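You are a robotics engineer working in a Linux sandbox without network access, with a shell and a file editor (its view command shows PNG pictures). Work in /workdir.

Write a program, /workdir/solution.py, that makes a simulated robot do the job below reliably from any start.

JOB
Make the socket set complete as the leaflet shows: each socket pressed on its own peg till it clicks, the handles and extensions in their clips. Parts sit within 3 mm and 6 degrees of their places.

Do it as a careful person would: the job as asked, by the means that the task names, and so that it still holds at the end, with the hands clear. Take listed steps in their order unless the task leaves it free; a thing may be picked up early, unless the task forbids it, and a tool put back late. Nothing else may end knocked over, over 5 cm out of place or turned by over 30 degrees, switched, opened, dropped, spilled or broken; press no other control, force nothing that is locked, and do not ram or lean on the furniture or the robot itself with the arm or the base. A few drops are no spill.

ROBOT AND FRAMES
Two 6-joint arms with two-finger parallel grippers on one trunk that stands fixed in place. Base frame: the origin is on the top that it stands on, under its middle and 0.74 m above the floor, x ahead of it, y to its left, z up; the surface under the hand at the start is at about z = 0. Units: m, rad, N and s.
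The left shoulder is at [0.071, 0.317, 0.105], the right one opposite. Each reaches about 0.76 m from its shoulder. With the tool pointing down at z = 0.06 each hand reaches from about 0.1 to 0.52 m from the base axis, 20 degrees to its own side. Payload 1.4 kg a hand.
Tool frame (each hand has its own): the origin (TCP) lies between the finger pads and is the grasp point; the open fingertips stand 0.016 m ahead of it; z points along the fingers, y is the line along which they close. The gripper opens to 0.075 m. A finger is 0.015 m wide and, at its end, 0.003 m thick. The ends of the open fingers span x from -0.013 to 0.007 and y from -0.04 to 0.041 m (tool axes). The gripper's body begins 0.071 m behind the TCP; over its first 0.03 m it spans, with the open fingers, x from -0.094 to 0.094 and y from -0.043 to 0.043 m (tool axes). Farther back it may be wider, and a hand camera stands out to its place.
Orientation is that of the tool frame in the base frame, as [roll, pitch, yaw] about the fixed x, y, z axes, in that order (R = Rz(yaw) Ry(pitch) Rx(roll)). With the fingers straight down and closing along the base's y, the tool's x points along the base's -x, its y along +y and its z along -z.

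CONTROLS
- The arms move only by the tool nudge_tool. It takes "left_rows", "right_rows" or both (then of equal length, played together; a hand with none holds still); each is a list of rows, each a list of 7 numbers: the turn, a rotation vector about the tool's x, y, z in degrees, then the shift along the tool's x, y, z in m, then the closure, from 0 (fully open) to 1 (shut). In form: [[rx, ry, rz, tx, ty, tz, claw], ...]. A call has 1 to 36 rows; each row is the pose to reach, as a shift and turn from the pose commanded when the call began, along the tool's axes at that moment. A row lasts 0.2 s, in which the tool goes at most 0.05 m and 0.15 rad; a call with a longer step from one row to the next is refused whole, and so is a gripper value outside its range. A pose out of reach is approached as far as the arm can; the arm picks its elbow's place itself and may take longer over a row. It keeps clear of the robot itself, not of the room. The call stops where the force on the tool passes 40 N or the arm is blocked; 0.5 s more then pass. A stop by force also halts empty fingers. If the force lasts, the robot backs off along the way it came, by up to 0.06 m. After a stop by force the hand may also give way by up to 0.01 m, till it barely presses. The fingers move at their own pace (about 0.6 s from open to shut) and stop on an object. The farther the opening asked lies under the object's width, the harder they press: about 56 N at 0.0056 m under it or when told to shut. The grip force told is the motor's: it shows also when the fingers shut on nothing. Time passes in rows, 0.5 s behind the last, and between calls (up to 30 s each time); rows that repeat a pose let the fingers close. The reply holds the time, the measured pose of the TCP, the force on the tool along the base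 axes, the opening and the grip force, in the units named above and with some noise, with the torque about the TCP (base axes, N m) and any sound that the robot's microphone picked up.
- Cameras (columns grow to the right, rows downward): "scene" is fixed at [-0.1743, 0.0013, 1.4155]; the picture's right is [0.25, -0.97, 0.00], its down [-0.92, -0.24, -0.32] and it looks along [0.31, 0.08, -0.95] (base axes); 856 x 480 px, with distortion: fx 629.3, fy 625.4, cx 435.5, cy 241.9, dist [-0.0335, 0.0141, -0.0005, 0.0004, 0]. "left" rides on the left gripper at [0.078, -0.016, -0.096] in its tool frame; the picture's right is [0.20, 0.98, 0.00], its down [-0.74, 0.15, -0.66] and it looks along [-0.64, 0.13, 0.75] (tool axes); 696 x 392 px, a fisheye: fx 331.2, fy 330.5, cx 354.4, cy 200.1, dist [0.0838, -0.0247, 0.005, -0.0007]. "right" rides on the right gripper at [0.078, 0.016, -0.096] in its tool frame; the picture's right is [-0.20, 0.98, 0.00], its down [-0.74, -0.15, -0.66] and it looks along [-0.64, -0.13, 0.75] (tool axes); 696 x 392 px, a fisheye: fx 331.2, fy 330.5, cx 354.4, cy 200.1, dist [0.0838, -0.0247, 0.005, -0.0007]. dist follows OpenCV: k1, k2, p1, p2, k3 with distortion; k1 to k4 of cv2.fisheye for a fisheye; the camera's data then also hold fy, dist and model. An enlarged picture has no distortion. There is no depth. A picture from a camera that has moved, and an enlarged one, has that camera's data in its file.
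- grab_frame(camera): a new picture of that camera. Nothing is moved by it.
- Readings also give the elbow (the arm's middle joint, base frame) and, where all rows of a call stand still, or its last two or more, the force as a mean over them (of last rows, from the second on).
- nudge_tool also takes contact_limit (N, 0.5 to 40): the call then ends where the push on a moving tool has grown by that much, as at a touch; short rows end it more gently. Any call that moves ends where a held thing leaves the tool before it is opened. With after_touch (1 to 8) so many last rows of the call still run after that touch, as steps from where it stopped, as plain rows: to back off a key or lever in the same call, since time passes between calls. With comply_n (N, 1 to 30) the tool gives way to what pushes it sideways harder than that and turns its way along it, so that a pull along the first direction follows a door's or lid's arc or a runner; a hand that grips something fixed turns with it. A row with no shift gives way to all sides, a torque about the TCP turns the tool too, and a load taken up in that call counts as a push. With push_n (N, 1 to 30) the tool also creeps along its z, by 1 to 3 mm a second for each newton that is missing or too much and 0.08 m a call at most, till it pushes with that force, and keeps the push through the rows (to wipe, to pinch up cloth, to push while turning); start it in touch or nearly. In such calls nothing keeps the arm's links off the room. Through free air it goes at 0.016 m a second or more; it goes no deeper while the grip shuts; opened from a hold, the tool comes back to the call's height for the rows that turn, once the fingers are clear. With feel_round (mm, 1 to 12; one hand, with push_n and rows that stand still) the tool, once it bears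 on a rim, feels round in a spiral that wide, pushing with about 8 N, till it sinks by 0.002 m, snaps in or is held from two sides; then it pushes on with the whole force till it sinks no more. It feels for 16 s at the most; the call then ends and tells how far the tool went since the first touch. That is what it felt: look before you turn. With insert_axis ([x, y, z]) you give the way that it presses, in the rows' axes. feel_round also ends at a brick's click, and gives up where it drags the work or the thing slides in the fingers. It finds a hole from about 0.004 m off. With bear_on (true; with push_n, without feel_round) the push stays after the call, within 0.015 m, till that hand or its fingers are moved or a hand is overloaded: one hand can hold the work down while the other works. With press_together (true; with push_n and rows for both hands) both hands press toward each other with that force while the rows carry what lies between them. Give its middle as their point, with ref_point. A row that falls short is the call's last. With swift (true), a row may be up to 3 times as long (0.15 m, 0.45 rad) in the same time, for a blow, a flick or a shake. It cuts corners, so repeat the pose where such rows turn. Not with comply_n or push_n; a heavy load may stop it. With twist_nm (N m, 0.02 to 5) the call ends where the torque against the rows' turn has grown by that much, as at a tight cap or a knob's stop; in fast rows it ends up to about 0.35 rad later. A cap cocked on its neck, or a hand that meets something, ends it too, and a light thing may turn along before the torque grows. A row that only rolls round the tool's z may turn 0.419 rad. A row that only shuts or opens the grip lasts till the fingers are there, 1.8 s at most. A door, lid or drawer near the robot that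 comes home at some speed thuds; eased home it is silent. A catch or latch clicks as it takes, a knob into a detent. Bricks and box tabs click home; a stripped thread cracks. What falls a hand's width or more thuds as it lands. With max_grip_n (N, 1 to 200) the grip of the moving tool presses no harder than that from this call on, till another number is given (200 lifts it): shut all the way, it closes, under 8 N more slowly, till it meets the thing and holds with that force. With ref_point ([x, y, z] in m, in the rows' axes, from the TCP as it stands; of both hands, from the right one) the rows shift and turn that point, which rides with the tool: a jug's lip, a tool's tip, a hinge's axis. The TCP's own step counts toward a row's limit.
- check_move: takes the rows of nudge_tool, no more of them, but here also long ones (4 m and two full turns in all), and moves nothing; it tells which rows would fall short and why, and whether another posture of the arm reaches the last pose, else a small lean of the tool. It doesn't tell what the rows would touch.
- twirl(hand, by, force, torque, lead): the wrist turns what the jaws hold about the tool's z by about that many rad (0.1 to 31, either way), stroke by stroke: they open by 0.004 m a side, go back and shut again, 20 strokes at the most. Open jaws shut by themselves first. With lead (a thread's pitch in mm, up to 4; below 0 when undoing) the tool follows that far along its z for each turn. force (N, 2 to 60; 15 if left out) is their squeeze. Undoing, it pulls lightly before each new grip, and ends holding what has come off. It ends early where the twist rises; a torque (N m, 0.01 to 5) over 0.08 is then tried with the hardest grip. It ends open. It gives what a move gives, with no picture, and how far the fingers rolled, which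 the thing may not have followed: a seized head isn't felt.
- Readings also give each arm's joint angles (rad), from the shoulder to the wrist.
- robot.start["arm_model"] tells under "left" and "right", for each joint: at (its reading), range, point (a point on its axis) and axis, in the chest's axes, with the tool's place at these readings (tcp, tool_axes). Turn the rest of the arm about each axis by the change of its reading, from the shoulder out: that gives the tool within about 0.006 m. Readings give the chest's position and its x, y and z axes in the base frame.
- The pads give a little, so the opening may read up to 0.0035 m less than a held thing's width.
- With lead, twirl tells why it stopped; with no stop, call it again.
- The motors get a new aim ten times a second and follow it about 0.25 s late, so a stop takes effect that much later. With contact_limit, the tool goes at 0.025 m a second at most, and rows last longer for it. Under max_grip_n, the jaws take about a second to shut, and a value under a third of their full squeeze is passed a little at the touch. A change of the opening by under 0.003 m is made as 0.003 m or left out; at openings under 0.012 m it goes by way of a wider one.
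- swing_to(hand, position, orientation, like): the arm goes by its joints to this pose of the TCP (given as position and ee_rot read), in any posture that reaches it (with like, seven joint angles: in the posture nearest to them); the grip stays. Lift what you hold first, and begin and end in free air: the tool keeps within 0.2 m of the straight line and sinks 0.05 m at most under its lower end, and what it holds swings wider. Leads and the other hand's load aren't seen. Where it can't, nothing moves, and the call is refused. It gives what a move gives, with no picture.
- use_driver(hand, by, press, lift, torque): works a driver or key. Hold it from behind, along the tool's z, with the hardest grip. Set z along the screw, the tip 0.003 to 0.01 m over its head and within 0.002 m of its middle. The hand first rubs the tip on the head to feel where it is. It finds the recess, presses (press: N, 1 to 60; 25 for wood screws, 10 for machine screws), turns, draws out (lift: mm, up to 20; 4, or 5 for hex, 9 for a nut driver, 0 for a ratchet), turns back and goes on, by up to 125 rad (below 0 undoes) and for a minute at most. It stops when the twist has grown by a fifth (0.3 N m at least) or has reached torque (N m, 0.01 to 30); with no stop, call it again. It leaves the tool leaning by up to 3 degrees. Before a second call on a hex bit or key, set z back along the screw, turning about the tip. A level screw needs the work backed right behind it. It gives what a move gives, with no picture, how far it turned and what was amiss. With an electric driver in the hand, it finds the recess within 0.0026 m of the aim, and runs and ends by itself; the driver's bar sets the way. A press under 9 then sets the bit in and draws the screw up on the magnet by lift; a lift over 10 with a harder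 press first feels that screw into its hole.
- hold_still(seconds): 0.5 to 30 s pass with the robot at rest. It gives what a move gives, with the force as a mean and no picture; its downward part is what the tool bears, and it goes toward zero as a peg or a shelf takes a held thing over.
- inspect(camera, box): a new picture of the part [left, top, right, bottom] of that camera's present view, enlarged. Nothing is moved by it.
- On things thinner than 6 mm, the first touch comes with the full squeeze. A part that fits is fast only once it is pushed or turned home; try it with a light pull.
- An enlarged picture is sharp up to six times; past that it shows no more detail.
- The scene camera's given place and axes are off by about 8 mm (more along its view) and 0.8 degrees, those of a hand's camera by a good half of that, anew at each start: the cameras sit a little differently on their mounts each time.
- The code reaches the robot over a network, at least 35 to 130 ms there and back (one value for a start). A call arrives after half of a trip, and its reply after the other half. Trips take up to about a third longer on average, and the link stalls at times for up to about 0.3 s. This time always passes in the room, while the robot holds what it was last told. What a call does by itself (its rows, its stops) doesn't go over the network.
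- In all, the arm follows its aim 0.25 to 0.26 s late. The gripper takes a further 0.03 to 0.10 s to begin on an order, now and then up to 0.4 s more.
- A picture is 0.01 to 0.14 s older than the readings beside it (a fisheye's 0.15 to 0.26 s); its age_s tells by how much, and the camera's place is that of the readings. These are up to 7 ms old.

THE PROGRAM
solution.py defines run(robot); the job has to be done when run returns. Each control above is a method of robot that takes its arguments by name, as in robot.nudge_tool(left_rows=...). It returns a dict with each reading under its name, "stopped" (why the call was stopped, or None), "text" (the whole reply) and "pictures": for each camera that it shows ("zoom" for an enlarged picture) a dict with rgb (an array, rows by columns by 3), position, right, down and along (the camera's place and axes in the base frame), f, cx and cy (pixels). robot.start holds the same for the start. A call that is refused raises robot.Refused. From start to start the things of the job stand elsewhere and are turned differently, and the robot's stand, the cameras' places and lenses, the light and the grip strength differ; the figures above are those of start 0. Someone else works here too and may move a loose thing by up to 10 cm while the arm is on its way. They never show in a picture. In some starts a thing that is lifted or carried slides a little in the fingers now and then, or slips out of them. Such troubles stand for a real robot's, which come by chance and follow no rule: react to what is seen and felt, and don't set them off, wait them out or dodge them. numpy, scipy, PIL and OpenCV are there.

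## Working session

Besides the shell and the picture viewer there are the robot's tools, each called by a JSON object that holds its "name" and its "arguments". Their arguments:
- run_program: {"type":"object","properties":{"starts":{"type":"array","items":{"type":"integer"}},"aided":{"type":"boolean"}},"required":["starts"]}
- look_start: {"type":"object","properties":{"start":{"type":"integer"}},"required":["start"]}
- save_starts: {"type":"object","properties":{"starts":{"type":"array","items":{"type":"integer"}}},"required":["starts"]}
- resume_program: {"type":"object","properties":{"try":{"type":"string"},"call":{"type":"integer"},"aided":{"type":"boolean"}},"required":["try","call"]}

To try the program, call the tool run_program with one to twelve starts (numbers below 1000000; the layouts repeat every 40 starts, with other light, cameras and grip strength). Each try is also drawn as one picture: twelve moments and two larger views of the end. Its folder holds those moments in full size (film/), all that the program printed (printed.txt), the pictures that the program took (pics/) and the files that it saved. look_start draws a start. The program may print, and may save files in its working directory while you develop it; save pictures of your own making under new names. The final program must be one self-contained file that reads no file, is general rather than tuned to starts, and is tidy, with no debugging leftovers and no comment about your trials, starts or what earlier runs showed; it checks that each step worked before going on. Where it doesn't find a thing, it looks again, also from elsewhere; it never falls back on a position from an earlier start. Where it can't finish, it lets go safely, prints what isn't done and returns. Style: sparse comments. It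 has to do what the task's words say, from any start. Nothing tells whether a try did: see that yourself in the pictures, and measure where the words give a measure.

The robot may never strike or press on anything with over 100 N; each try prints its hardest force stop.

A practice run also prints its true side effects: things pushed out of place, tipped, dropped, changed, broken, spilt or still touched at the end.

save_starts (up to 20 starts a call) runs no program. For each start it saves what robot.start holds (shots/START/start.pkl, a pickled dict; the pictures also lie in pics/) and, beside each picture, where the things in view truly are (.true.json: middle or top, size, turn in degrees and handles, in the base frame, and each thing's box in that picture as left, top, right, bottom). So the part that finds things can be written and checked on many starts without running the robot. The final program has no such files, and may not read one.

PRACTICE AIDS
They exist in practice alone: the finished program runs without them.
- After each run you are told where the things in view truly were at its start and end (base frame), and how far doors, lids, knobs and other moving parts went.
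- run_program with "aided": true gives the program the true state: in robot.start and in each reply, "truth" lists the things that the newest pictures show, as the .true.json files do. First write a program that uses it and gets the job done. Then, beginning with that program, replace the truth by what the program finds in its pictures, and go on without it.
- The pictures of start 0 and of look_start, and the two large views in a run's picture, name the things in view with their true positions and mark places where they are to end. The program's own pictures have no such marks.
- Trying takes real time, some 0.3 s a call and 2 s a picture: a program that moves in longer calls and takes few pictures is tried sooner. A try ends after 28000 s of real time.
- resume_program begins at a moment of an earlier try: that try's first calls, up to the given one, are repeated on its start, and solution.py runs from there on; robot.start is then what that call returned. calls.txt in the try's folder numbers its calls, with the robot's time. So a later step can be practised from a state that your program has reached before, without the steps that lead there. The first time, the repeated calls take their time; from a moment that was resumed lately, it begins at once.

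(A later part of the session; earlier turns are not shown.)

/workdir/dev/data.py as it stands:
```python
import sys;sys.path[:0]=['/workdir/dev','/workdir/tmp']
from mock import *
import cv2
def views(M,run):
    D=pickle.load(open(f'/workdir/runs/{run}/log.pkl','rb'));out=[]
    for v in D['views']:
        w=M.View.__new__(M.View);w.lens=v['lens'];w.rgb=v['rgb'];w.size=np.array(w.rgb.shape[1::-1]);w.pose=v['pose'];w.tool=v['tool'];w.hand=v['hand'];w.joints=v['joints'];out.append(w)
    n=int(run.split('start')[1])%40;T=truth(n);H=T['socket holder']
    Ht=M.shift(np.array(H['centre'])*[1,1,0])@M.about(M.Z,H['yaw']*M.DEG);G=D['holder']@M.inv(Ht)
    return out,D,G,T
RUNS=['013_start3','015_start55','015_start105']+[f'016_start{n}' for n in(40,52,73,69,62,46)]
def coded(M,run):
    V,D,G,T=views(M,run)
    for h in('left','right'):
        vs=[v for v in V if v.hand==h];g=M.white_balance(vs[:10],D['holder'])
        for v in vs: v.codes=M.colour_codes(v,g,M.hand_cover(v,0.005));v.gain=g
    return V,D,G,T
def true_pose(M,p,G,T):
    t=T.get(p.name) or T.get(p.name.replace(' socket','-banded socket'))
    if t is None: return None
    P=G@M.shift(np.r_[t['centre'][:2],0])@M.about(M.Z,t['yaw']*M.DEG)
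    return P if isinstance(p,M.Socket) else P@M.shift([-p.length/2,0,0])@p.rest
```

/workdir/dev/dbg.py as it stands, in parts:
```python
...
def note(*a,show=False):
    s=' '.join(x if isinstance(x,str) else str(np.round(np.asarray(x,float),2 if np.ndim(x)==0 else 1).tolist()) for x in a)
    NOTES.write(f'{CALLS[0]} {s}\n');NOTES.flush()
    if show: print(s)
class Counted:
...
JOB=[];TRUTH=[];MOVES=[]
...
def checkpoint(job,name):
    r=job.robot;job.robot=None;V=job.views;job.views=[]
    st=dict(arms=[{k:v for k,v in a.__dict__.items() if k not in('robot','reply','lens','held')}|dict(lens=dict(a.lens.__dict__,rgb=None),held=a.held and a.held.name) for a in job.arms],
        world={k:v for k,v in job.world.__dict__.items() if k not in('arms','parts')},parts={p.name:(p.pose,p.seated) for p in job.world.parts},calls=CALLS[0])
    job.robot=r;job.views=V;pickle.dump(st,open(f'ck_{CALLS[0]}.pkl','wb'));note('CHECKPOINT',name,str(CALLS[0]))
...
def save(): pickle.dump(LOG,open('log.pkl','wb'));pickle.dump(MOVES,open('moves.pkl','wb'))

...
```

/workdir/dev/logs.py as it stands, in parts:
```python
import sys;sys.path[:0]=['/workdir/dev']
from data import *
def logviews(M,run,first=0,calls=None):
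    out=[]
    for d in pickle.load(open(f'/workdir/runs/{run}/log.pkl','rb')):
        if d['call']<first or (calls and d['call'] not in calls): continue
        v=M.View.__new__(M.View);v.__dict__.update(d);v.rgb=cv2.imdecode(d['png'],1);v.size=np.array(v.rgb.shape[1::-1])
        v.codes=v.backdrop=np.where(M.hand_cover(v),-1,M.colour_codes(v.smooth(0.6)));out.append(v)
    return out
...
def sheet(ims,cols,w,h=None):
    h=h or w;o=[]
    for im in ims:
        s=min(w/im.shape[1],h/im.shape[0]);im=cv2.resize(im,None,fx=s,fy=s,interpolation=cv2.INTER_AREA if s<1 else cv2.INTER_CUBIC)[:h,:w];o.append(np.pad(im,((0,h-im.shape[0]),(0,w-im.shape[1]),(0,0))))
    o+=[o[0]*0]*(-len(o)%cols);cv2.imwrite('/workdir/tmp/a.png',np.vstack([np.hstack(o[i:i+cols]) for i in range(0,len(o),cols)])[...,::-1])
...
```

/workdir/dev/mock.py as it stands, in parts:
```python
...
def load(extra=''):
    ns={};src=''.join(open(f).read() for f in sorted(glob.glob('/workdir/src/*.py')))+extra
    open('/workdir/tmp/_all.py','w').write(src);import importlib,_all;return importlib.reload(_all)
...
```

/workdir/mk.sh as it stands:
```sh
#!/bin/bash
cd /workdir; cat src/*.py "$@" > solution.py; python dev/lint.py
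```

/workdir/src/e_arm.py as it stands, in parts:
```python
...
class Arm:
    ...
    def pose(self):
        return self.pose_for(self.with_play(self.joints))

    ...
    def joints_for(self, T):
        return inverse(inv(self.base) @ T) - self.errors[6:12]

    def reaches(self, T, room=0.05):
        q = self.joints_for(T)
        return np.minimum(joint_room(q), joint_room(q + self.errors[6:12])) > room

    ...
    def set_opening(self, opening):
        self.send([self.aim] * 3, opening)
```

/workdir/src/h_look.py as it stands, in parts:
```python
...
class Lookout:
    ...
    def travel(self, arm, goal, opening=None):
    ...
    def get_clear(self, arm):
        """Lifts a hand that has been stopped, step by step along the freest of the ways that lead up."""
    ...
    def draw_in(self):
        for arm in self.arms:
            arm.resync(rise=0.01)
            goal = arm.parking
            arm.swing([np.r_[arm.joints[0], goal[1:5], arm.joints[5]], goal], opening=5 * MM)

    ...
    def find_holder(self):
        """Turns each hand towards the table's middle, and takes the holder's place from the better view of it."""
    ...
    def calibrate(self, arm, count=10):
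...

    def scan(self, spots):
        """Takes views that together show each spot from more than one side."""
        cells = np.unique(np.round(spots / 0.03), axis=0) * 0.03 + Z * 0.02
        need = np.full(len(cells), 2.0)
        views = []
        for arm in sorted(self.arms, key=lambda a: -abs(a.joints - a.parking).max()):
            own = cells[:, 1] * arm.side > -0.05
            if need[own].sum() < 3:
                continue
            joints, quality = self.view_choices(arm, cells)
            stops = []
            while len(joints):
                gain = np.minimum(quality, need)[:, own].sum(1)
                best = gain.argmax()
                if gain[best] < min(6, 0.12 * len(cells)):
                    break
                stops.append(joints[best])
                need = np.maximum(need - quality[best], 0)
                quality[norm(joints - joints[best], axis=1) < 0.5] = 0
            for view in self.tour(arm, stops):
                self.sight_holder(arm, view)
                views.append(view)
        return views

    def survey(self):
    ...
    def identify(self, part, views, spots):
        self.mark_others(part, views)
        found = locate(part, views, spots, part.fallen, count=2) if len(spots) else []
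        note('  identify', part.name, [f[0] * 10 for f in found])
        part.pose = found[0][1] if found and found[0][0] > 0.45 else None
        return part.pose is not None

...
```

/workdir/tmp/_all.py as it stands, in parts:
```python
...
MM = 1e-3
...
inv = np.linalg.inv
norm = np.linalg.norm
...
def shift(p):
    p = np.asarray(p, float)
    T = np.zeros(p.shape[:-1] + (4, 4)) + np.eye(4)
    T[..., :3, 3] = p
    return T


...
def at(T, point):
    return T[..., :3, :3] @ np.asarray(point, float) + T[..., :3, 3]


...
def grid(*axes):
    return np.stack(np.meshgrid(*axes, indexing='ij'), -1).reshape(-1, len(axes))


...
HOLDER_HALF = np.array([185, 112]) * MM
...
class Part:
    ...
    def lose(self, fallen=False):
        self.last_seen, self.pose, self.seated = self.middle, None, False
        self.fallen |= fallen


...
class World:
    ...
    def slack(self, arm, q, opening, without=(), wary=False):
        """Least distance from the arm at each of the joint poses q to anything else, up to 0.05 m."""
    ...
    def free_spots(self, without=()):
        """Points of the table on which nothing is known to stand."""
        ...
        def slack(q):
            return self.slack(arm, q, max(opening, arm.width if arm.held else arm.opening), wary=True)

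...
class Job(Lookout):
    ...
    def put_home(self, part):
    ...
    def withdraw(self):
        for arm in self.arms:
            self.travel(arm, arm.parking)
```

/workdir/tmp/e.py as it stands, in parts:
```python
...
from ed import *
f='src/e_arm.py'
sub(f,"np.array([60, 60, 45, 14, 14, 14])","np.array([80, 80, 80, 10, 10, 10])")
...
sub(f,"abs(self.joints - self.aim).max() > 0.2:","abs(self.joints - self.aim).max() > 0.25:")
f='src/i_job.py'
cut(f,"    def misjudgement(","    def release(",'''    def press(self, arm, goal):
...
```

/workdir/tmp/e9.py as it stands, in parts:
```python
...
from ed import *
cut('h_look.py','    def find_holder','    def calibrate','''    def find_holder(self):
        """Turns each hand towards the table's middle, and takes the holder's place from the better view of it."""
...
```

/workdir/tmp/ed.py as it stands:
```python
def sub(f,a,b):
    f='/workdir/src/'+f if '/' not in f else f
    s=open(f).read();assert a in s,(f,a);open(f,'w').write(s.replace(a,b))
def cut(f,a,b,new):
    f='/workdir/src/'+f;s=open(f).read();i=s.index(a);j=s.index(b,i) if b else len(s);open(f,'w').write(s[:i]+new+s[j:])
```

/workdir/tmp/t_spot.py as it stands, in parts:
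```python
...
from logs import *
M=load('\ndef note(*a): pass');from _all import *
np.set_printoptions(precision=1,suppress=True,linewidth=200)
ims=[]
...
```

```bash
cd /workdir && sed -i "s#f='src/e_arm.py'#f='e_arm.py'#; s#f='src/i_job.py'#f='i_job.py'#" tmp/e.py && sed -i '/np.array(\[60, 60, 45/d' tmp/e.py && python tmp/e.py && grep -n STIFFNESS src/e_arm.py | head -1
cat > tmp/v1.py <<'E'
import sys;sys.path[:0]=['/workdir/dev']
from logs import *
M=load('\ndef note(*a): pass');from _all import *
ims=[]
for run,a,b in (('040_start86',528,545),('040_start95',556,568),('040_start44',840,864)):
    V=[v for v in logviews(M,run,a) if v.call<b];print(run,[(v.call,v.hand) for v in V])
    for v in V[:4] if run!='040_start86' else V[1:5]:
        im=v.rgb.copy();cv2.putText(im,f'{run[-2:]} {v.call}',(5,20),0,.6,(255,255,0),2);ims.append(im)
    seen={}
    for v in logviews(M,run,a):
        for t in v.truth:
            if any(k in t['name'] for k in ({'86':['deep red'],'95':['deep blue'],'44':['spinner']}[run[-2:]])): seen[tuple(t['centre'])]=(v.call,t['tilt'])
    print(seen)
sheet(ims,3,640,360)
E
python tmp/v1.py
```

```text
9:    STIFFNESS = np.array([80, 80, 80, 10, 10, 10])
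040_start86 [(528, 'right'), (530, 'right'), (534, 'right'), (536, 'right'), (538, 'right'), (540, 'right'), (542, 'right'), (544, 'right')]
{}
040_start95 [(558, 'right'), (560, 'right'), (562, 'right'), (564, 'right'), (566, 'right')]
{}
040_start44 [(840, 'left'), (848, 'left'), (850, 'left'), (852, 'left'), (854, 'left'), (856, 'left'), (858, 'left'), (862, 'right')]
{(0.203, 0.109, 0.031): (840, 15), (0.203, 0.102, 0.033): (1000, 14)}
```

View /workdir/tmp/a.png

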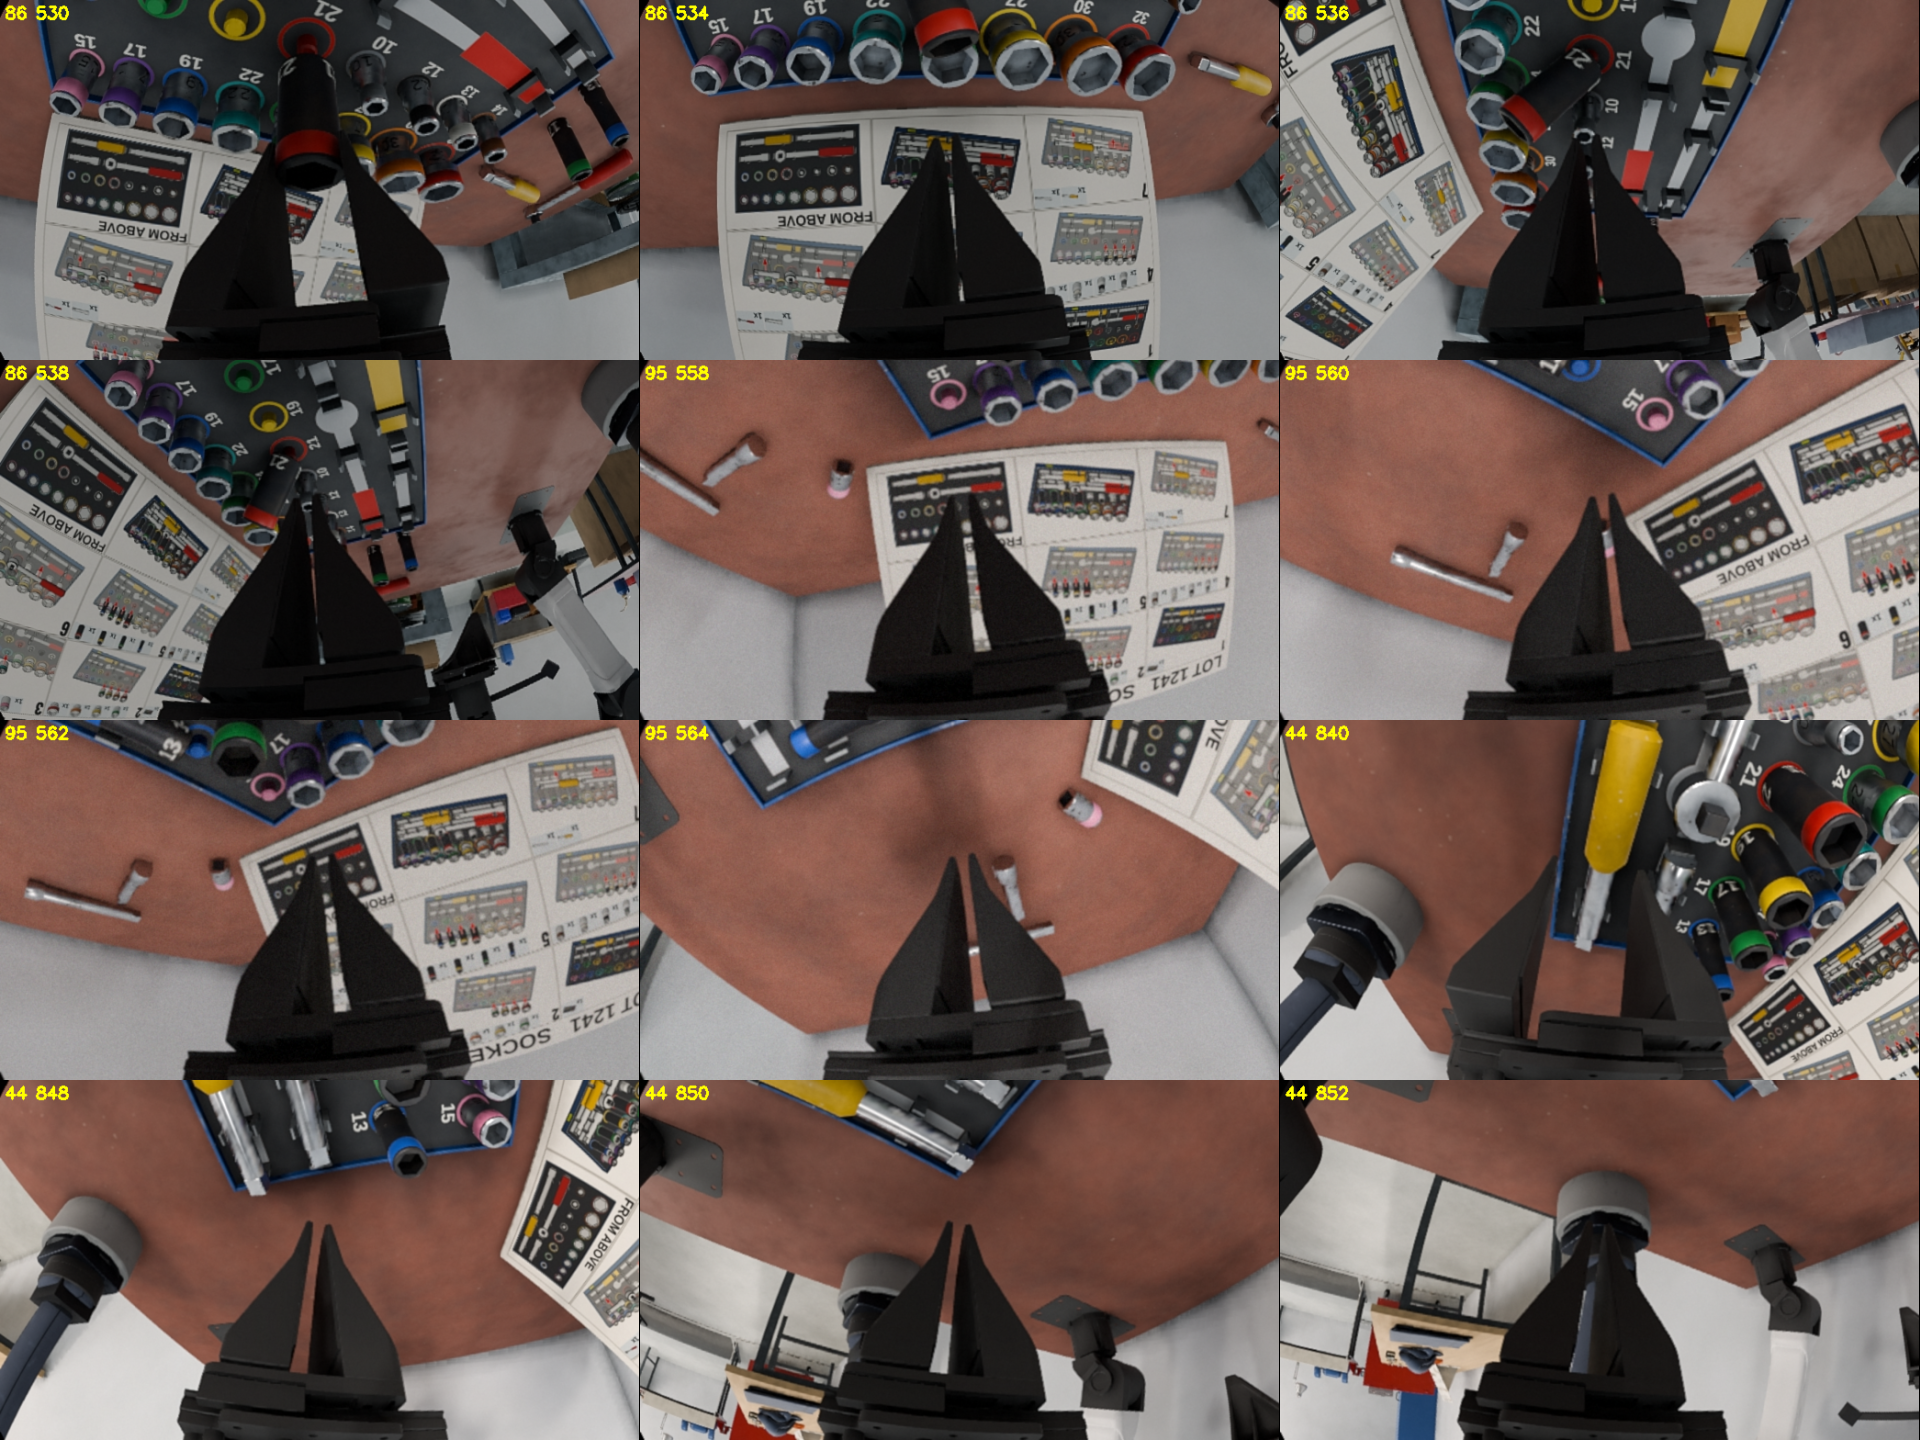

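```bash
cd /workdir && cat src/c_vision.py
```

```text
# ---------------------------------------------------------------- pictures and edge fitting

def camera_pose(picture):
    T = shift(picture['position'])
    u, _, v = np.linalg.svd(np.array([picture['right'], picture['down'], picture['along']]).T)
    T[:3, :3] = u @ v
    return T


class View:
    """A picture together with the pose of its camera."""

    def __init__(self, picture):
        self.lens = {key: picture[key] for key in ('f', 'fy', 'cx', 'cy', 'model', 'dist') if key in picture}
        self.rgb = picture['rgb']
        self.size = np.array(self.rgb.shape[1::-1])
        self.read_pose = camera_pose(picture)
        self.pose = self.read_pose
        self.gain = np.ones(3, np.float32)

    @property
    def eye(self):
        return self.pose[:3, 3]

    def image_of(self, local):
        x, y, z = np.moveaxis(local, -1, 0)
        k = self.lens.get('dist')
        if self.lens.get('model') == 'fisheye':
            r = np.hypot(x, y) + 1e-12
            t = np.minimum(np.arctan2(r, z), 1.5)
            gain = t * (1 + t ** 2 * (k[0] + t ** 2 * (k[1] + t ** 2 * (k[2] + t ** 2 * k[3])))) / r
            a, b = x * gain, y * gain
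        else:
            a, b = x / np.maximum(z, 1e-6), y / np.maximum(z, 1e-6)
            if k is not None:
                r2 = np.minimum(a * a + b * b, 3.0)
                gain = 1 + r2 * (k[0] + r2 * (k[1] + r2 * k[4]))
                a, b = (a * gain + 2 * k[2] * a * b + k[3] * (r2 + 2 * a * a),
                        b * gain + 2 * k[3] * a * b + k[2] * (r2 + 2 * b * b))
        lens = self.lens
        return np.stack([lens['f'] * a + lens['cx'], lens.get('fy', lens['f']) * b + lens['cy']], -1)

    def project(self, points):
        return self.image_of((points - self.eye) @ self.pose[:3, :3])

    def inside(self, pixels, border=3):
        return ((pixels > border) & (pixels < self.size - 1 - border)).all(-1)

    def smooth(self, sigma):
        return cv2.GaussianBlur(self.rgb * self.gain, (0, 0), sigma)


def sample(image, pixels):
    """Bilinear lookup for a two-dimensional array of pixel positions."""
    pixels = np.clip(pixels, -1e4, 1e4).astype(np.float32)
    return cv2.remap(image, pixels[..., 0], pixels[..., 1], cv2.INTER_LINEAR, borderMode=cv2.BORDER_REPLICATE)


def match_edges(view, image, covered, T, edges, reach):
    """Searches across each model edge for the change in colour that the edges' judge likes best."""
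    points, along, outward, judge = edges
    pixels = view.project(apply(T, points))
    tangent = view.project(apply(T, points + 1e-4 * along)) - pixels
    normal = unit(tangent[:, ::-1] * [1, -1])
    normal *= np.sign((normal * (view.project(apply(T, points + 1e-4 * outward)) - pixels)).sum(1))[:, None]
    offsets = np.arange(-reach - 1, reach + 1.01, 0.5)
    strength, score = judge(sample(image, pixels[:, None] + normal[:, None] * offsets[:, None]))
    offsets = offsets[1:-1]
    k = np.argmax((score * np.exp(-0.5 * (offsets / reach) ** 2))[:, 1:-1], 1) + 1
    i = np.arange(len(k))
    before, peak, after = strength[i, k - 1], strength[i, k], strength[i, k + 1]
    found = offsets[k] + 0.5 * np.clip(0.5 * (before - after) / np.minimum(before - 2 * peak + after, -1e-6), -1, 1)
    x, y = np.clip(pixels + 0.5, 0, view.size - 1).astype(int).T
    visible = view.inside(pixels) & ~covered[y, x]
    ok = (score[i, k] > 1) & visible
    return points[ok], (pixels + normal * found[:, None])[ok], normal[ok], int(visible.sum())


@dataclass
class Fit:
    pose: np.ndarray
    information: np.ndarray
    inliers: int
    share: float


def fit_edges(view, edges_at, start, frame, spread, reaches, covered, blur=0.8):
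    """Fits a rigid pose to the picture. The prior's spread is a twist in the given frame."""
    image = view.smooth(blur)
    local, v = inv(frame) @ start, np.zeros(6)
    nudges = np.vstack([np.zeros(6), 1e-5 * np.eye(6)])
    for reach in reaches:
        T = frame @ untwist(v) @ local
        points, targets, normals, tried = match_edges(view, image, covered, T, edges_at(T), reach)
        for _ in range(5):
            misses = ((targets - view.project(apply(frame @ untwist(v + nudges) @ local, points))) * normals).sum(-1)
            J = (misses[0] - misses[1:]).T / 1e-5
            weight = 0.25 / (1 + (misses[0] / (0.25 * reach)) ** 2) / max(1, reach / 4) ** 2
            information = J.T @ (J * weight[:, None])
            v += np.linalg.solve(information + np.diag(spread ** -2), J.T @ (weight * misses[0]) - v / spread ** 2)
    inliers = int((abs(misses[0]) < 0.5 * reaches[-1]).sum())
    return Fit(frame @ untwist(v) @ local, information, inliers, inliers / max(tried, 1))


# ---------------------------------------------------------------- the holder

PRINTED_BARS = [(-170.4, -72.5, -38, 25, 'red'), (-72.5, 24, -38, 14.6, 'steel'), (78.9, 168.9, -38, 14.6, 'steel'),
                (-168.2, -8.2, -84, 14.6, 'steel'), (7.7, 88.3, -84, 25, 'yellow'), (88.3, 167.9, -84, 14.6, 'steel')]
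PRINTED_DISC = (41.8, -38, 18.2)


def holder_edges(parts, eye):
    """Edges of the holder's rim and of the rings and outlines printed on it, for an eye in the holder's frame."""
    pieces = []

    def add(points, outward, inner, outer='plate', height=PLATE):
        outward = np.broadcast_to(np.pad(np.atleast_2d(outward), ((0, 0), (0, 1))), (len(points), 3))
        step = np.subtract(COLOURS[outer], COLOURS[inner])
        pieces.append((np.c_[points * MM, np.full(len(points), height)], np.cross(Z, outward), outward,
                       np.tile(step, (len(points), 1))))

    def compass(angles):
        return np.c_[np.cos(angles), np.sin(angles)]

    for part in parts:
        if isinstance(part, Socket):
            radius = max(part.top_radius / MM, 11) + 0.7
            n = compass(np.linspace(0, 2 * np.pi, int(2.5 * radius), endpoint=False))
            for side in (-1, 1):
                add(part.home[:2, 3] / MM + n * (radius + 1.5 * side), n * side, part.colour)
    for u0, u1, v, width, colour in PRINTED_BARS:
        u = np.arange(u0 + 2, u1 - 1, 3.0)
        for side in (-1, 1):
            add(grid(u, [v + side * width / 2]), [0, side], colour)
        if colour != 'steel':
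            add(grid([u1], v + np.arange(-6, 7, 2.0)), [1, 0], colour, 'steel')
    n = compass(np.r_[0:151:8, 210:360:8] * DEG)
    add(PRINTED_DISC[:2] + n * PRINTED_DISC[2], n, 'steel')
    for n in np.array([[1, 0], [-1, 0], [0, 1], [0, -1]]):
        half, span = abs(n) @ HOLDER_HALF, abs(n[::-1]) @ HOLDER_HALF - 0.008
        line = np.outer(np.arange(-span, span, 0.004), n[::-1])
        add((line + n * half) / MM, n, 'rim', 'table', 0 if eye[:2] @ n > half else RIM_TOP)
        half -= RIM_WIDTH
        add((line + n * half) / MM, -n, 'rim', 'plate', RIM_TOP if eye[:2] @ n > half else PLATE)
    *geometry, steps = [np.concatenate(column) for column in zip(*pieces)]

    def judge(profile):
        change = profile[:, 2:] - profile[:, :-2]
        aligned = (change * unit(steps)[:, None]).sum(2)
        likely = np.clip((aligned / (norm(change, axis=2) + 1e-6) - 0.7) / 0.2, 0, 1)
        return aligned, aligned * likely / np.maximum(3, 0.08 * norm(steps, axis=1))[:, None]

    return *geometry, judge


def holder_print(parts, u, v):
    image = np.tile(np.float32(COLOURS['plate']), u.shape + (1,))
    for part in parts:
        if isinstance(part, Socket):
            r = np.hypot(u - part.home[0, 3], v - part.home[1, 3])
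            ring = abs(r - max(part.top_radius, 11 * MM) - 0.7 * MM) < 1.5 * MM
            image[ring | (r < PEG_RADIUS)] = COLOURS[part.colour]
    u, v = u / MM, v / MM
    for u0, u1, middle, width, colour in PRINTED_BARS:
        image[(u > u0) & (u < u1) & (abs(v - middle) < width / 2)] = COLOURS[colour]
    image[np.hypot(u - PRINTED_DISC[0], v - PRINTED_DISC[1]) < PRINTED_DISC[2]] = COLOURS['steel']
    image[(abs(u) > 182) | (abs(v) > 109)] = COLOURS['rim']
    return image


def contrast(image):
    detail = cv2.GaussianBlur(image, (0, 0), 1.2) - cv2.GaussianBlur(image, (0, 0), 4.8)
    detail = detail @ np.float32([[0.5, 0.8, 0.5], [0.5, -0.8, 0.5], [0.5, 0, -1]])
    return detail / (norm(detail, axis=2, keepdims=True) + 15)


def search_holder(view, parts, guess, span, yaw_span):
    """Best match of the holder's print near a guessed pose."""
    cell = 2 * MM
    half = np.round(HOLDER_HALF / cell).astype(int)
    margin = int(span / cell)
    fine = np.meshgrid(*[(np.arange(-2 * h, 2 * h) + 0.5) * cell / 2 for h in half])
    pattern = contrast(cv2.resize(holder_print(parts, *fine), None, fx=0.5, fy=0.5, interpolation=cv2.INTER_AREA))
    u, v = np.meshgrid(*[(np.arange(-h - margin, h + margin) + 0.5) * cell for h in half])
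    plane = np.stack([u, v, 0 * u + PLATE], -1)
    image = view.smooth(1.0)
    best = (-np.inf, guess)
    for yaw in np.arange(-yaw_span, yaw_span + 0.01, 2.5 * DEG):
        T = guess @ about(Z, yaw)
        pixels = view.project(apply(T, plane))
        seen = contrast(sample(image, pixels)) * view.inside(pixels)[..., None]
        _, score, _, place = cv2.minMaxLoc(cv2.matchTemplate(seen, pattern, cv2.TM_CCORR))
        if score > best[0]:
            best = (score, T @ shift(np.r_[(np.array(place) - margin) * cell, 0]))
    return best[1]


def search_leaflet(views, holder):
    """Pose of the leaflet's lower edge, where pale paper meets the reddish table."""
    maps = []
    for view in views:
        image = view.smooth(1.0)
        reddish = np.clip(((image[..., 0] - image[..., 2]) / (image.sum(2) + 20) - 0.04) / 0.06, 0, 1)
        maps.append((np.clip((image.min(2) - 60) / 50, 0, 1) * (1 - reddish), reddish))
    half = LEAFLET_SIZE[0] / 2
    across, upward = np.linspace(-half, half, 20), np.linspace(0.01, 0.12, 8)

    def outline(grow):
        sides = apply(about(X, LEAFLET_LEAN), grid([-half - grow, half + grow], upward, [0]))
        return np.vstack([grid(across, [-grow], [0]), sides]) + Z * 4 * MM

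    best = holder @ shift(Y * (HOLDER_HALF[1] + 0.06))
    for step, count in ((0.016, 8), (0.006, 3), (0.002, 3)):
        k = np.arange(-count, count + 1)
        moves = grid(k * step, k * step * 0.6, [0], [0], [0], k * step * 3)
        poses = best @ untwist(moves)
        inner, outer = apply(poses, outline(-0.7 * step)), apply(poses, outline(0.7 * step))
        score = 0
        for view, (paper, table) in zip(views, maps):
            a, b = view.project(inner), view.project(outer)
            score += (sample(paper, a) * sample(table, b) * (view.inside(a) & view.inside(b))).sum(1)
        best = poses[score.argmax()]
    return best


def white_balance(views, holder):
    """Gains that give the holder's pale bars their known colour."""
    bars = np.vstack([grid(np.arange(u0 + 4, u1 - 3, 4.0) * MM, [v * MM], [PLATE])
                      for u0, u1, v, _, colour in PRINTED_BARS if colour == 'steel'])
    seen = []
    for view in views:
        pixels = view.project(apply(holder, bars))
        seen.extend(sample(view.smooth(0.8), pixels[None])[0][view.inside(pixels)])
    seen = np.array(seen)
    brightness = seen.sum(1)
    return np.float32([170, 173, 175] / np.median(seen[brightness > 0.8 * np.percentile(brightness, 85)], 0))
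```

```bash
cd /workdir && python - <<'E'
import sys;sys.path.insert(0,'tmp')
from ed import *
sub('h_look.py',"def scan(self, spots):","def scan(self, spots, sides=2.0):")
sub('h_look.py',"need = np.full(len(cells), 2.0)","need = np.full(len(cells), sides)")
E
cat > dev/x2.py <<'E'
class Dropper(Job):
    def drop(self,arm):
        part=arm.held;w=self.world;rng=self.rng2
        if rng.random()<.55:
            for _ in range(40):
                goal=shift(np.r_[rng.normal(0,[.04,.07]),rng.uniform(0,.05)])@arm.pose
                m=at(inv(w.holder)@goal@arm.hold,Z*part.length/2)
                if (abs(m[:2])<HOLDER_HALF).all() and arm.reaches(goal) and w.slack(arm,arm.joints_for(goal)[None],arm.width+.012)[0]>.012:
                    self.travel(arm,arm.joints_for(goal));break
        part.pose=arm.pose@arm.hold;arm.held=None;arm.set_opening(arm.width+12*MM);part.lose(fallen=True);part.seated=True
        self.get_clear(arm);note('DROP',part.name,part.last_seen/MM)
        spots=grid(np.arange(-.1,.101,.01),np.arange(-.1,.101,.01),[0]);spots=spots[norm(spots,axis=1)<.1]+part.last_seen*[1,1,0]
        self.scan(spots,4.0);note('DROPEND',part.name)
    def seat_socket(self,arm): return self.drop(arm) if arm.held in self.drops else Job.seat_socket(self,arm)
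    def seat_tool(self,arm): return self.drop(arm) if arm.held in self.drops else Job.seat_tool(self,arm)
    def find(self,part):
        if part.last_seen is None: return False
        spots=self.world.free_spots();spots=spots[norm((spots-part.last_seen)[:,:2],axis=1)<.13+part.length/3]
        note('DROP',part.name,part.last_seen/MM)
        views=self.scan(spots);note('DROPEND',part.name)
        return self.identify(part,views,spots)
def run(robot):
    t=time.time();robot=Counted(robot)
    try:
        job=Dropper(robot);JOB[:]=[job];w=job.world
        seed=int(abs(robot.start['left_position'][1])*1e4);job.rng2=np.random.default_rng(seed)
        job.draw_in();job.find_holder()
        for arm in job.arms: job.calibrate(arm)
        job.survey();checkpoint(job,'survey')
        job.drops=[w.parts[job.rng2.integers(a,b)] for a,b in((0,5),(5,9),(9,12),(10,12),(12,16),(16,20))]
        for p in w.parts: job.put_home(p)
        job.withdraw()
        print('left:',[p.name for p in w.parts if not p.seated])
    except Exception: print(traceback.format_exc()[-420:])
    save();print('real',round(time.time()-t),'calls',CALLS[0])
E
./mk.sh dev/dbg.py dev/x2.py && timeout 500 python dev/smoke.py 4 0.05 red,short 2>&1 | tail -5
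```

```text
CALL 1835 Job.seat_socket(self, arm)
CALL 1836 Job.seat_tool(self, arm)
unused: ['.complete', 'SHOW']
left [] calls 168 17 s Counter()
```

{"name": "run_program", "arguments": {"starts": [44,61,76,86,92,95], "aided": true}}

```text
start 44: the program ran to its end; ended at 1430 s after 786 calls; force stops 0; side effects: none; picture: runs/041_start44/film.png
truly, at the start (base frame, m): socket holder middle [0.287, 0.199, 0.018], turned -90.0 degrees; ratchet handle middle [0.438, 0.655, 0.017], turned 8.0 degrees; short extension middle [0.351, -0.189, 0.01], turned -91.0 degrees; long extension middle [0.272, -0.29, 0.009], turned 3.0 degrees; spinner handle middle [0.525, 0.398, 0.013], turned -125.0 degrees; red-banded socket middle [0.153, 0.443, 0.021], turned -99.0 degrees; orange-banded socket middle [0.123, -0.104, 0.021], turned -15.0 degrees; yellow-banded socket middle [0.217, 0.42, 0.021], turned 84.0 degrees; green-banded socket middle [0.285, -0.112, 0.021], turned 61.0 degrees; teal-banded socket middle [0.473, 0.53, 0.019], turned -158.0 degrees; blue-banded socket middle [0.125, -0.004, 0.019], turned -62.0 degrees; purple-banded socket middle [0.278, 0.61, 0.019], turned -45.0 degrees; pink-banded socket middle [0.391, -0.029, 0.019], turned 137.0 degrees; brown-banded socket middle [0.159, 0.518, 0.019], turned -44.0 degrees; white-banded socket middle [0.21, -0.085, 0.019], turned -34.0 degrees; black-banded socket middle [0.308, 0.543, 0.019], turned 126.0 degrees
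truly, at the end (base frame, m): socket holder middle [0.287, 0.199, 0.018], turned -90.0 degrees; ratchet handle middle [0.25, 0.255, 0.036], turned -90.0 degrees; short extension middle [0.248, 0.076, 0.031], turned -90.0 degrees; long extension middle [0.198, 0.23, 0.035], turned -113.0 degrees; spinner handle middle [0.203, 0.112, 0.031], turned -91.0 degrees; red-banded socket middle [0.365, 0.349, 0.033], turned 125.0 degrees; orange-banded socket middle [0.327, 0.232, 0.032], turned 102.0 degrees; yellow-banded socket middle [0.365, 0.245, 0.033], turned 26.0 degrees; green-banded socket middle [0.365, 0.198, 0.033], turned 52.0 degrees; teal-banded socket middle [0.365, 0.155, 0.031], turned 104.0 degrees; blue-banded socket middle [0.33, 0.058, 0.026], turned 177.0 degrees; purple-banded socket middle [0.365, 0.078, 0.031], turned -134.0 degrees; pink-banded socket middle [0.365, 0.044, 0.031], turned 170.0 degrees; brown-banded socket middle [0.301, 0.351, 0.031], turned -93.0 degrees; white-banded socket middle [0.289, 0.333, 0.023], turned 34.0 degrees; black-banded socket middle [0.301, 0.264, 0.031], turned 104.0 degrees
left: ['deep blue socket']
real 838 calls 786

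start 61: the program ran to its end; ended at 1307 s after 714 calls; force stops 0; side effects: none; picture: runs/041_start61/film.png
truly, at the start (base frame, m): socket holder middle [0.296, -0.114, 0.018], turned -91.0 degrees; ratchet handle middle [0.455, 0.35, 0.017], turned 14.0 degrees; short extension middle [0.42, -0.467, 0.01], turned -106.0 degrees; long extension middle [0.405, -0.56, 0.009], turned 5.0 degrees; spinner handle middle [0.491, 0.2, 0.013], turned -103.0 degrees; red-banded socket middle [0.173, 0.127, 0.021], turned -114.0 degrees; orange-banded socket middle [0.103, -0.471, 0.021], turned -44.0 degrees; yellow-banded socket middle [0.285, 0.186, 0.021], turned 70.0 degrees; green-banded socket middle [0.287, -0.436, 0.021], turned 73.0 degrees; teal-banded socket middle [0.352, 0.263, 0.019], turned -116.0 degrees; blue-banded socket middle [0.238, -0.352, 0.019], turned -79.0 degrees; purple-banded socket middle [0.236, 0.25, 0.019], turned 10.0 degrees; pink-banded socket middle [0.442, -0.315, 0.019], turned -179.0 degrees; brown-banded socket middle [0.206, 0.19, 0.019], turned -25.0 degrees; white-banded socket middle [0.138, -0.289, 0.019], turned -53.0 degrees; black-banded socket middle [0.285, 0.293, 0.019], turned 125.0 degrees
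truly, at the end (base frame, m): socket holder middle [0.296, -0.114, 0.018], turned -91.0 degrees; ratchet handle middle [0.254, -0.061, 0.042], turned -88.0 degrees; short extension middle [0.256, -0.237, 0.031], turned -91.0 degrees; long extension middle [0.215, -0.025, 0.031], turned -92.0 degrees; spinner handle middle [0.211, -0.2, 0.031], turned -92.0 degrees; red-banded socket middle [0.378, 0.034, 0.033], turned -143.0 degrees; orange-banded socket middle [0.337, -0.021, 0.033], turned 121.0 degrees; yellow-banded socket middle [0.375, -0.07, 0.033], turned 51.0 degrees; green-banded socket middle [0.374, -0.117, 0.033], turned 163.0 degrees; teal-banded socket middle [0.373, -0.16, 0.031], turned 156.0 degrees; blue-banded socket middle [0.39, -0.19, 0.031], turned 23.0 degrees; purple-banded socket middle [0.371, -0.236, 0.032], turned -87.0 degrees; pink-banded socket middle [0.371, -0.271, 0.031], turned 112.0 degrees; brown-banded socket middle [0.314, 0.037, 0.031], turned -45.0 degrees; white-banded socket middle [0.138, -0.289, 0.019], turned -53.0 degrees; black-banded socket middle [0.28, -0.033, 0.023], turned 86.0 degrees
left: ['white socket', 'deep red socket']
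real 752 calls 714

start 76: the program ran to its end; ended at 1018 s after 562 calls; force stops 0; side effects: none; picture: runs/041_start76/film.png
truly, at the start (base frame, m): socket holder middle [0.319, 0.084, 0.018], turned -97.0 degrees; ratchet handle middle [0.436, 0.545, 0.017], turned -12.0 degrees; short extension middle [0.423, -0.179, 0.01], turned -87.0 degrees; long extension middle [0.335, -0.348, 0.009], turned 0.0 degrees; spinner handle middle [0.443, 0.379, 0.013], turned -92.0 degrees; red-banded socket middle [0.144, 0.282, 0.021], turned -101.0 degrees; orange-banded socket middle [0.173, -0.311, 0.021], turned -24.0 degrees; yellow-banded socket middle [0.29, 0.396, 0.021], turned 73.0 degrees; green-banded socket middle [0.166, -0.203, 0.021], turned 85.0 degrees; teal-banded socket middle [0.354, 0.46, 0.019], turned -144.0 degrees; blue-banded socket middle [0.111, -0.121, 0.019], turned -69.0 degrees; purple-banded socket middle [0.178, 0.458, 0.019], turned -3.0 degrees; pink-banded socket middle [0.217, -0.173, 0.019], turned 130.0 degrees; brown-banded socket middle [0.19, 0.385, 0.019], turned -44.0 degrees; white-banded socket middle [0.181, -0.255, 0.019], turned -83.0 degrees; black-banded socket middle [0.243, 0.476, 0.019], turned 113.0 degrees
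truly, at the end (base frame, m): socket holder middle [0.319, 0.084, 0.018], turned -97.0 degrees; ratchet handle middle [0.285, 0.146, 0.04], turned -98.0 degrees; short extension middle [0.295, -0.055, 0.025], turned -92.0 degrees; long extension middle [0.246, 0.18, 0.031], turned -96.0 degrees; spinner handle middle [0.225, 0.006, 0.031], turned -96.0 degrees; red-banded socket middle [0.144, 0.282, 0.021], turned -101.0 degrees; orange-banded socket middle [0.408, 0.172, 0.033], turned 89.0 degrees; yellow-banded socket middle [0.401, 0.121, 0.033], turned -23.0 degrees; green-banded socket middle [0.396, 0.075, 0.033], turned 140.0 degrees; teal-banded socket middle [0.391, 0.032, 0.031], turned 121.0 degrees; blue-banded socket middle [0.386, -0.008, 0.031], turned -54.0 degrees; purple-banded socket middle [0.361, 0.052, 0.024], turned -52.0 degrees; pink-banded socket middle [0.378, -0.078, 0.031], turned 126.0 degrees; brown-banded socket middle [0.35, 0.234, 0.031], turned -110.0 degrees; white-banded socket middle [0.345, 0.191, 0.031], turned 21.0 degrees; black-banded socket middle [0.305, 0.121, 0.023], turned -102.0 degrees
left: ['red socket', 'deep yellow socket']
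real 630 calls 562

start 86: the program ran to its end; ended at 431 s after 205 calls; force stops 0; side effects: set socket30 is still touched; picture: runs/041_start86/film.png
truly, at the start (base frame, m): socket holder middle [0.353, -0.017, 0.018], turned -93.0 degrees; ratchet handle middle [0.414, 0.456, 0.017], turned 12.0 degrees; short extension middle [0.451, -0.349, 0.01], turned -57.0 degrees; long extension middle [0.21, -0.444, 0.009], turned 8.0 degrees; spinner handle middle [0.449, 0.3, 0.013], turned -96.0 degrees; red-banded socket middle [0.193, 0.221, 0.021], turned -60.0 degrees; orange-banded socket middle [0.156, -0.382, 0.021], turned -2.0 degrees; yellow-banded socket middle [0.291, 0.296, 0.021], turned 80.0 degrees; green-banded socket middle [0.291, -0.317, 0.021], turned 68.0 degrees; teal-banded socket middle [0.38, 0.349, 0.019], turned -125.0 degrees; blue-banded socket middle [0.168, -0.15, 0.019], turned -51.0 degrees; purple-banded socket middle [0.214, 0.371, 0.019], turned -35.0 degrees; pink-banded socket middle [0.359, -0.252, 0.019], turned 167.0 degrees; brown-banded socket middle [0.239, 0.303, 0.019], turned -62.0 degrees; white-banded socket middle [0.186, -0.215, 0.019], turned -38.0 degrees; black-banded socket middle [0.36, 0.292, 0.019], turned 93.0 degrees
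truly, at the end (base frame, m): socket holder middle [0.353, -0.017, 0.018], turned -93.0 degrees; ratchet handle middle [0.414, 0.456, 0.017], turned 12.0 degrees; long extension middle [0.21, -0.444, 0.009], turned 8.0 degrees; spinner handle middle [0.449, 0.3, 0.013], turned -96.0 degrees; red-banded socket middle [0.439, 0.129, 0.033], turned -64.0 degrees; orange-banded socket middle [0.43, 0.076, 0.074], turned 162.0 degrees; yellow-banded socket middle [0.291, 0.296, 0.021], turned 80.0 degrees; green-banded socket middle [0.291, -0.317, 0.021], turned 68.0 degrees; teal-banded socket middle [0.38, 0.349, 0.019], turned -125.0 degrees; blue-banded socket middle [0.168, -0.15, 0.019], turned -51.0 degrees; purple-banded socket middle [0.214, 0.371, 0.019], turned -35.0 degrees; brown-banded socket middle [0.239, 0.303, 0.019], turned -62.0 degrees; white-banded socket middle [0.186, -0.215, 0.019], turned -38.0 degrees; black-banded socket middle [0.36, 0.292, 0.019], turned 93.0 degrees; grey-banded socket middle [0.346, -0.403, 0.019], turned 139.0 degrees; yellow-banded deep socket middle [0.278, -0.249, 0.033], turned 30.0 degrees
  r = _umath_linalg.det(a, signature=signature)
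e-packages/numpy/linalg/_linalg.py", line 1862, in svd
    u, s, vh = gufunc(a, signature=signature)
               ~~~~~~^^^^^^^^^^^^^^^^^^^^^^^^
    raise LinAlgError("SVD did not converge")
numpy.linalg.LinAlgError: SVD did not converge

real 301 calls 205

start 92: the program ran to its end; ended at 1152 s after 614 calls; force stops 0; side effects: none; picture: runs/041_start92/film.png
truly, at the start (base frame, m): socket holder middle [0.288, 0.084, 0.018], turned -87.0 degrees; ratchet handle middle [0.264, 0.569, 0.017], turned 1.0 degrees; short extension middle [0.348, -0.236, 0.01], turned -82.0 degrees; long extension middle [0.319, -0.367, 0.009], turned -16.0 degrees; spinner handle middle [0.401, 0.398, 0.013], turned -90.0 degrees; red-banded socket middle [0.153, 0.314, 0.021], turned -91.0 degrees; orange-banded socket middle [0.175, -0.294, 0.021], turned -22.0 degrees; yellow-banded socket middle [0.276, 0.388, 0.021], turned 103.0 degrees; green-banded socket middle [0.287, -0.234, 0.021], turned 74.0 degrees; teal-banded socket middle [0.335, 0.473, 0.019], turned -135.0 degrees; blue-banded socket middle [0.083, -0.076, 0.019], turned -67.0 degrees; purple-banded socket middle [0.152, 0.418, 0.019], turned 9.0 degrees; pink-banded socket middle [0.39, -0.149, 0.019], turned 156.0 degrees; brown-banded socket middle [0.218, 0.399, 0.019], turned -54.0 degrees; white-banded socket middle [0.133, -0.156, 0.019], turned -71.0 degrees; black-banded socket middle [0.219, 0.472, 0.019], turned 74.0 degrees
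truly, at the end (base frame, m): socket holder middle [0.286, 0.085, 0.018], turned -87.0 degrees; ratchet handle middle [0.243, 0.137, 0.038], turned -87.0 degrees; short extension middle [0.119, -0.232, 0.01], turned 115.0 degrees; long extension middle [0.198, 0.171, 0.031], turned -87.0 degrees; spinner handle middle [0.205, -0.006, 0.031], turned -87.0 degrees; red-banded socket middle [0.357, 0.24, 0.033], turned 132.0 degrees; orange-banded socket middle [0.362, 0.192, 0.04], turned 50.0 degrees; yellow-banded socket middle [0.362, 0.135, 0.033], turned 58.0 degrees; green-banded socket middle [0.364, 0.088, 0.033], turned 137.0 degrees; teal-banded socket middle [0.366, 0.045, 0.031], turned 138.0 degrees; blue-banded socket middle [0.37, 0.016, 0.036], turned -65.0 degrees; purple-banded socket middle [0.369, -0.032, 0.031], turned -117.0 degrees; pink-banded socket middle [0.371, -0.066, 0.031], turned -150.0 degrees; brown-banded socket middle [0.293, 0.238, 0.031], turned -110.0 degrees; white-banded socket middle [0.272, 0.206, 0.023], turned 87.0 degrees; black-banded socket middle [0.268, 0.134, 0.023], turned 162.0 degrees
left: []
real 691 calls 614

start 95: the program ran to its end; ended at 1411 s after 773 calls; force stops 0; side effects: none; picture: runs/041_start95/film.png
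truly, at the start (base frame, m): socket holder middle [0.276, -0.224, 0.018], turned -85.0 degrees; ratchet handle middle [0.245, 0.243, 0.017], turned -13.0 degrees; short extension middle [0.355, -0.583, 0.01], turned -83.0 degrees; long extension middle [0.323, -0.666, 0.009], turned -1.0 degrees; spinner handle middle [0.513, 0.058, 0.013], turned -115.0 degrees; red-banded socket middle [0.152, 0.02, 0.021], turned -71.0 degrees; orange-banded socket middle [0.096, -0.535, 0.021], turned 28.0 degrees; yellow-banded socket middle [0.279, 0.099, 0.021], turned 68.0 degrees; green-banded socket middle [0.3, -0.523, 0.021], turned 75.0 degrees; teal-banded socket middle [0.342, 0.152, 0.019], turned -137.0 degrees; blue-banded socket middle [0.168, -0.483, 0.019], turned -103.0 degrees; purple-banded socket middle [0.156, 0.088, 0.019], turned 19.0 degrees; pink-banded socket middle [0.368, -0.457, 0.019], turned -177.0 degrees; brown-banded socket middle [0.08, -0.038, 0.019], turned -12.0 degrees; white-banded socket middle [0.161, -0.533, 0.019], turned -72.0 degrees; black-banded socket middle [0.281, 0.161, 0.019], turned 118.0 degrees
truly, at the end (base frame, m): socket holder middle [0.276, -0.224, 0.018], turned -85.0 degrees; ratchet handle middle [0.234, -0.175, 0.045], turned -87.0 degrees; short extension middle [0.184, -0.34, 0.024], turned -90.0 degrees; long extension middle [0.185, -0.142, 0.031], turned -85.0 degrees; spinner handle middle [0.203, -0.319, 0.038], turned -86.0 degrees; red-banded socket middle [0.341, -0.067, 0.033], turned -104.0 degrees; orange-banded socket middle [0.345, -0.121, 0.033], turned 176.0 degrees; yellow-banded socket middle [0.32, -0.196, 0.031], turned 170.0 degrees; green-banded socket middle [0.354, -0.218, 0.033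], turned 131.0 degrees; teal-banded socket middle [0.358, -0.261, 0.032], turned -139.0 degrees; blue-banded socket middle [0.361, -0.301, 0.031], turned -98.0 degrees; purple-banded socket middle [0.381, -0.318, 0.027], turned -99.0 degrees; pink-banded socket middle [0.368, -0.371, 0.031], turned -162.0 degrees; brown-banded socket middle [0.277, -0.071, 0.031], turned -44.0 degrees; white-banded socket middle [0.304, -0.052, 0.031], turned 33.0 degrees; black-banded socket middle [0.24, -0.109, 0.023], turned 110.0 degrees
left: ['ratchet handle', 'spinner handle']
real 832 calls 773
```

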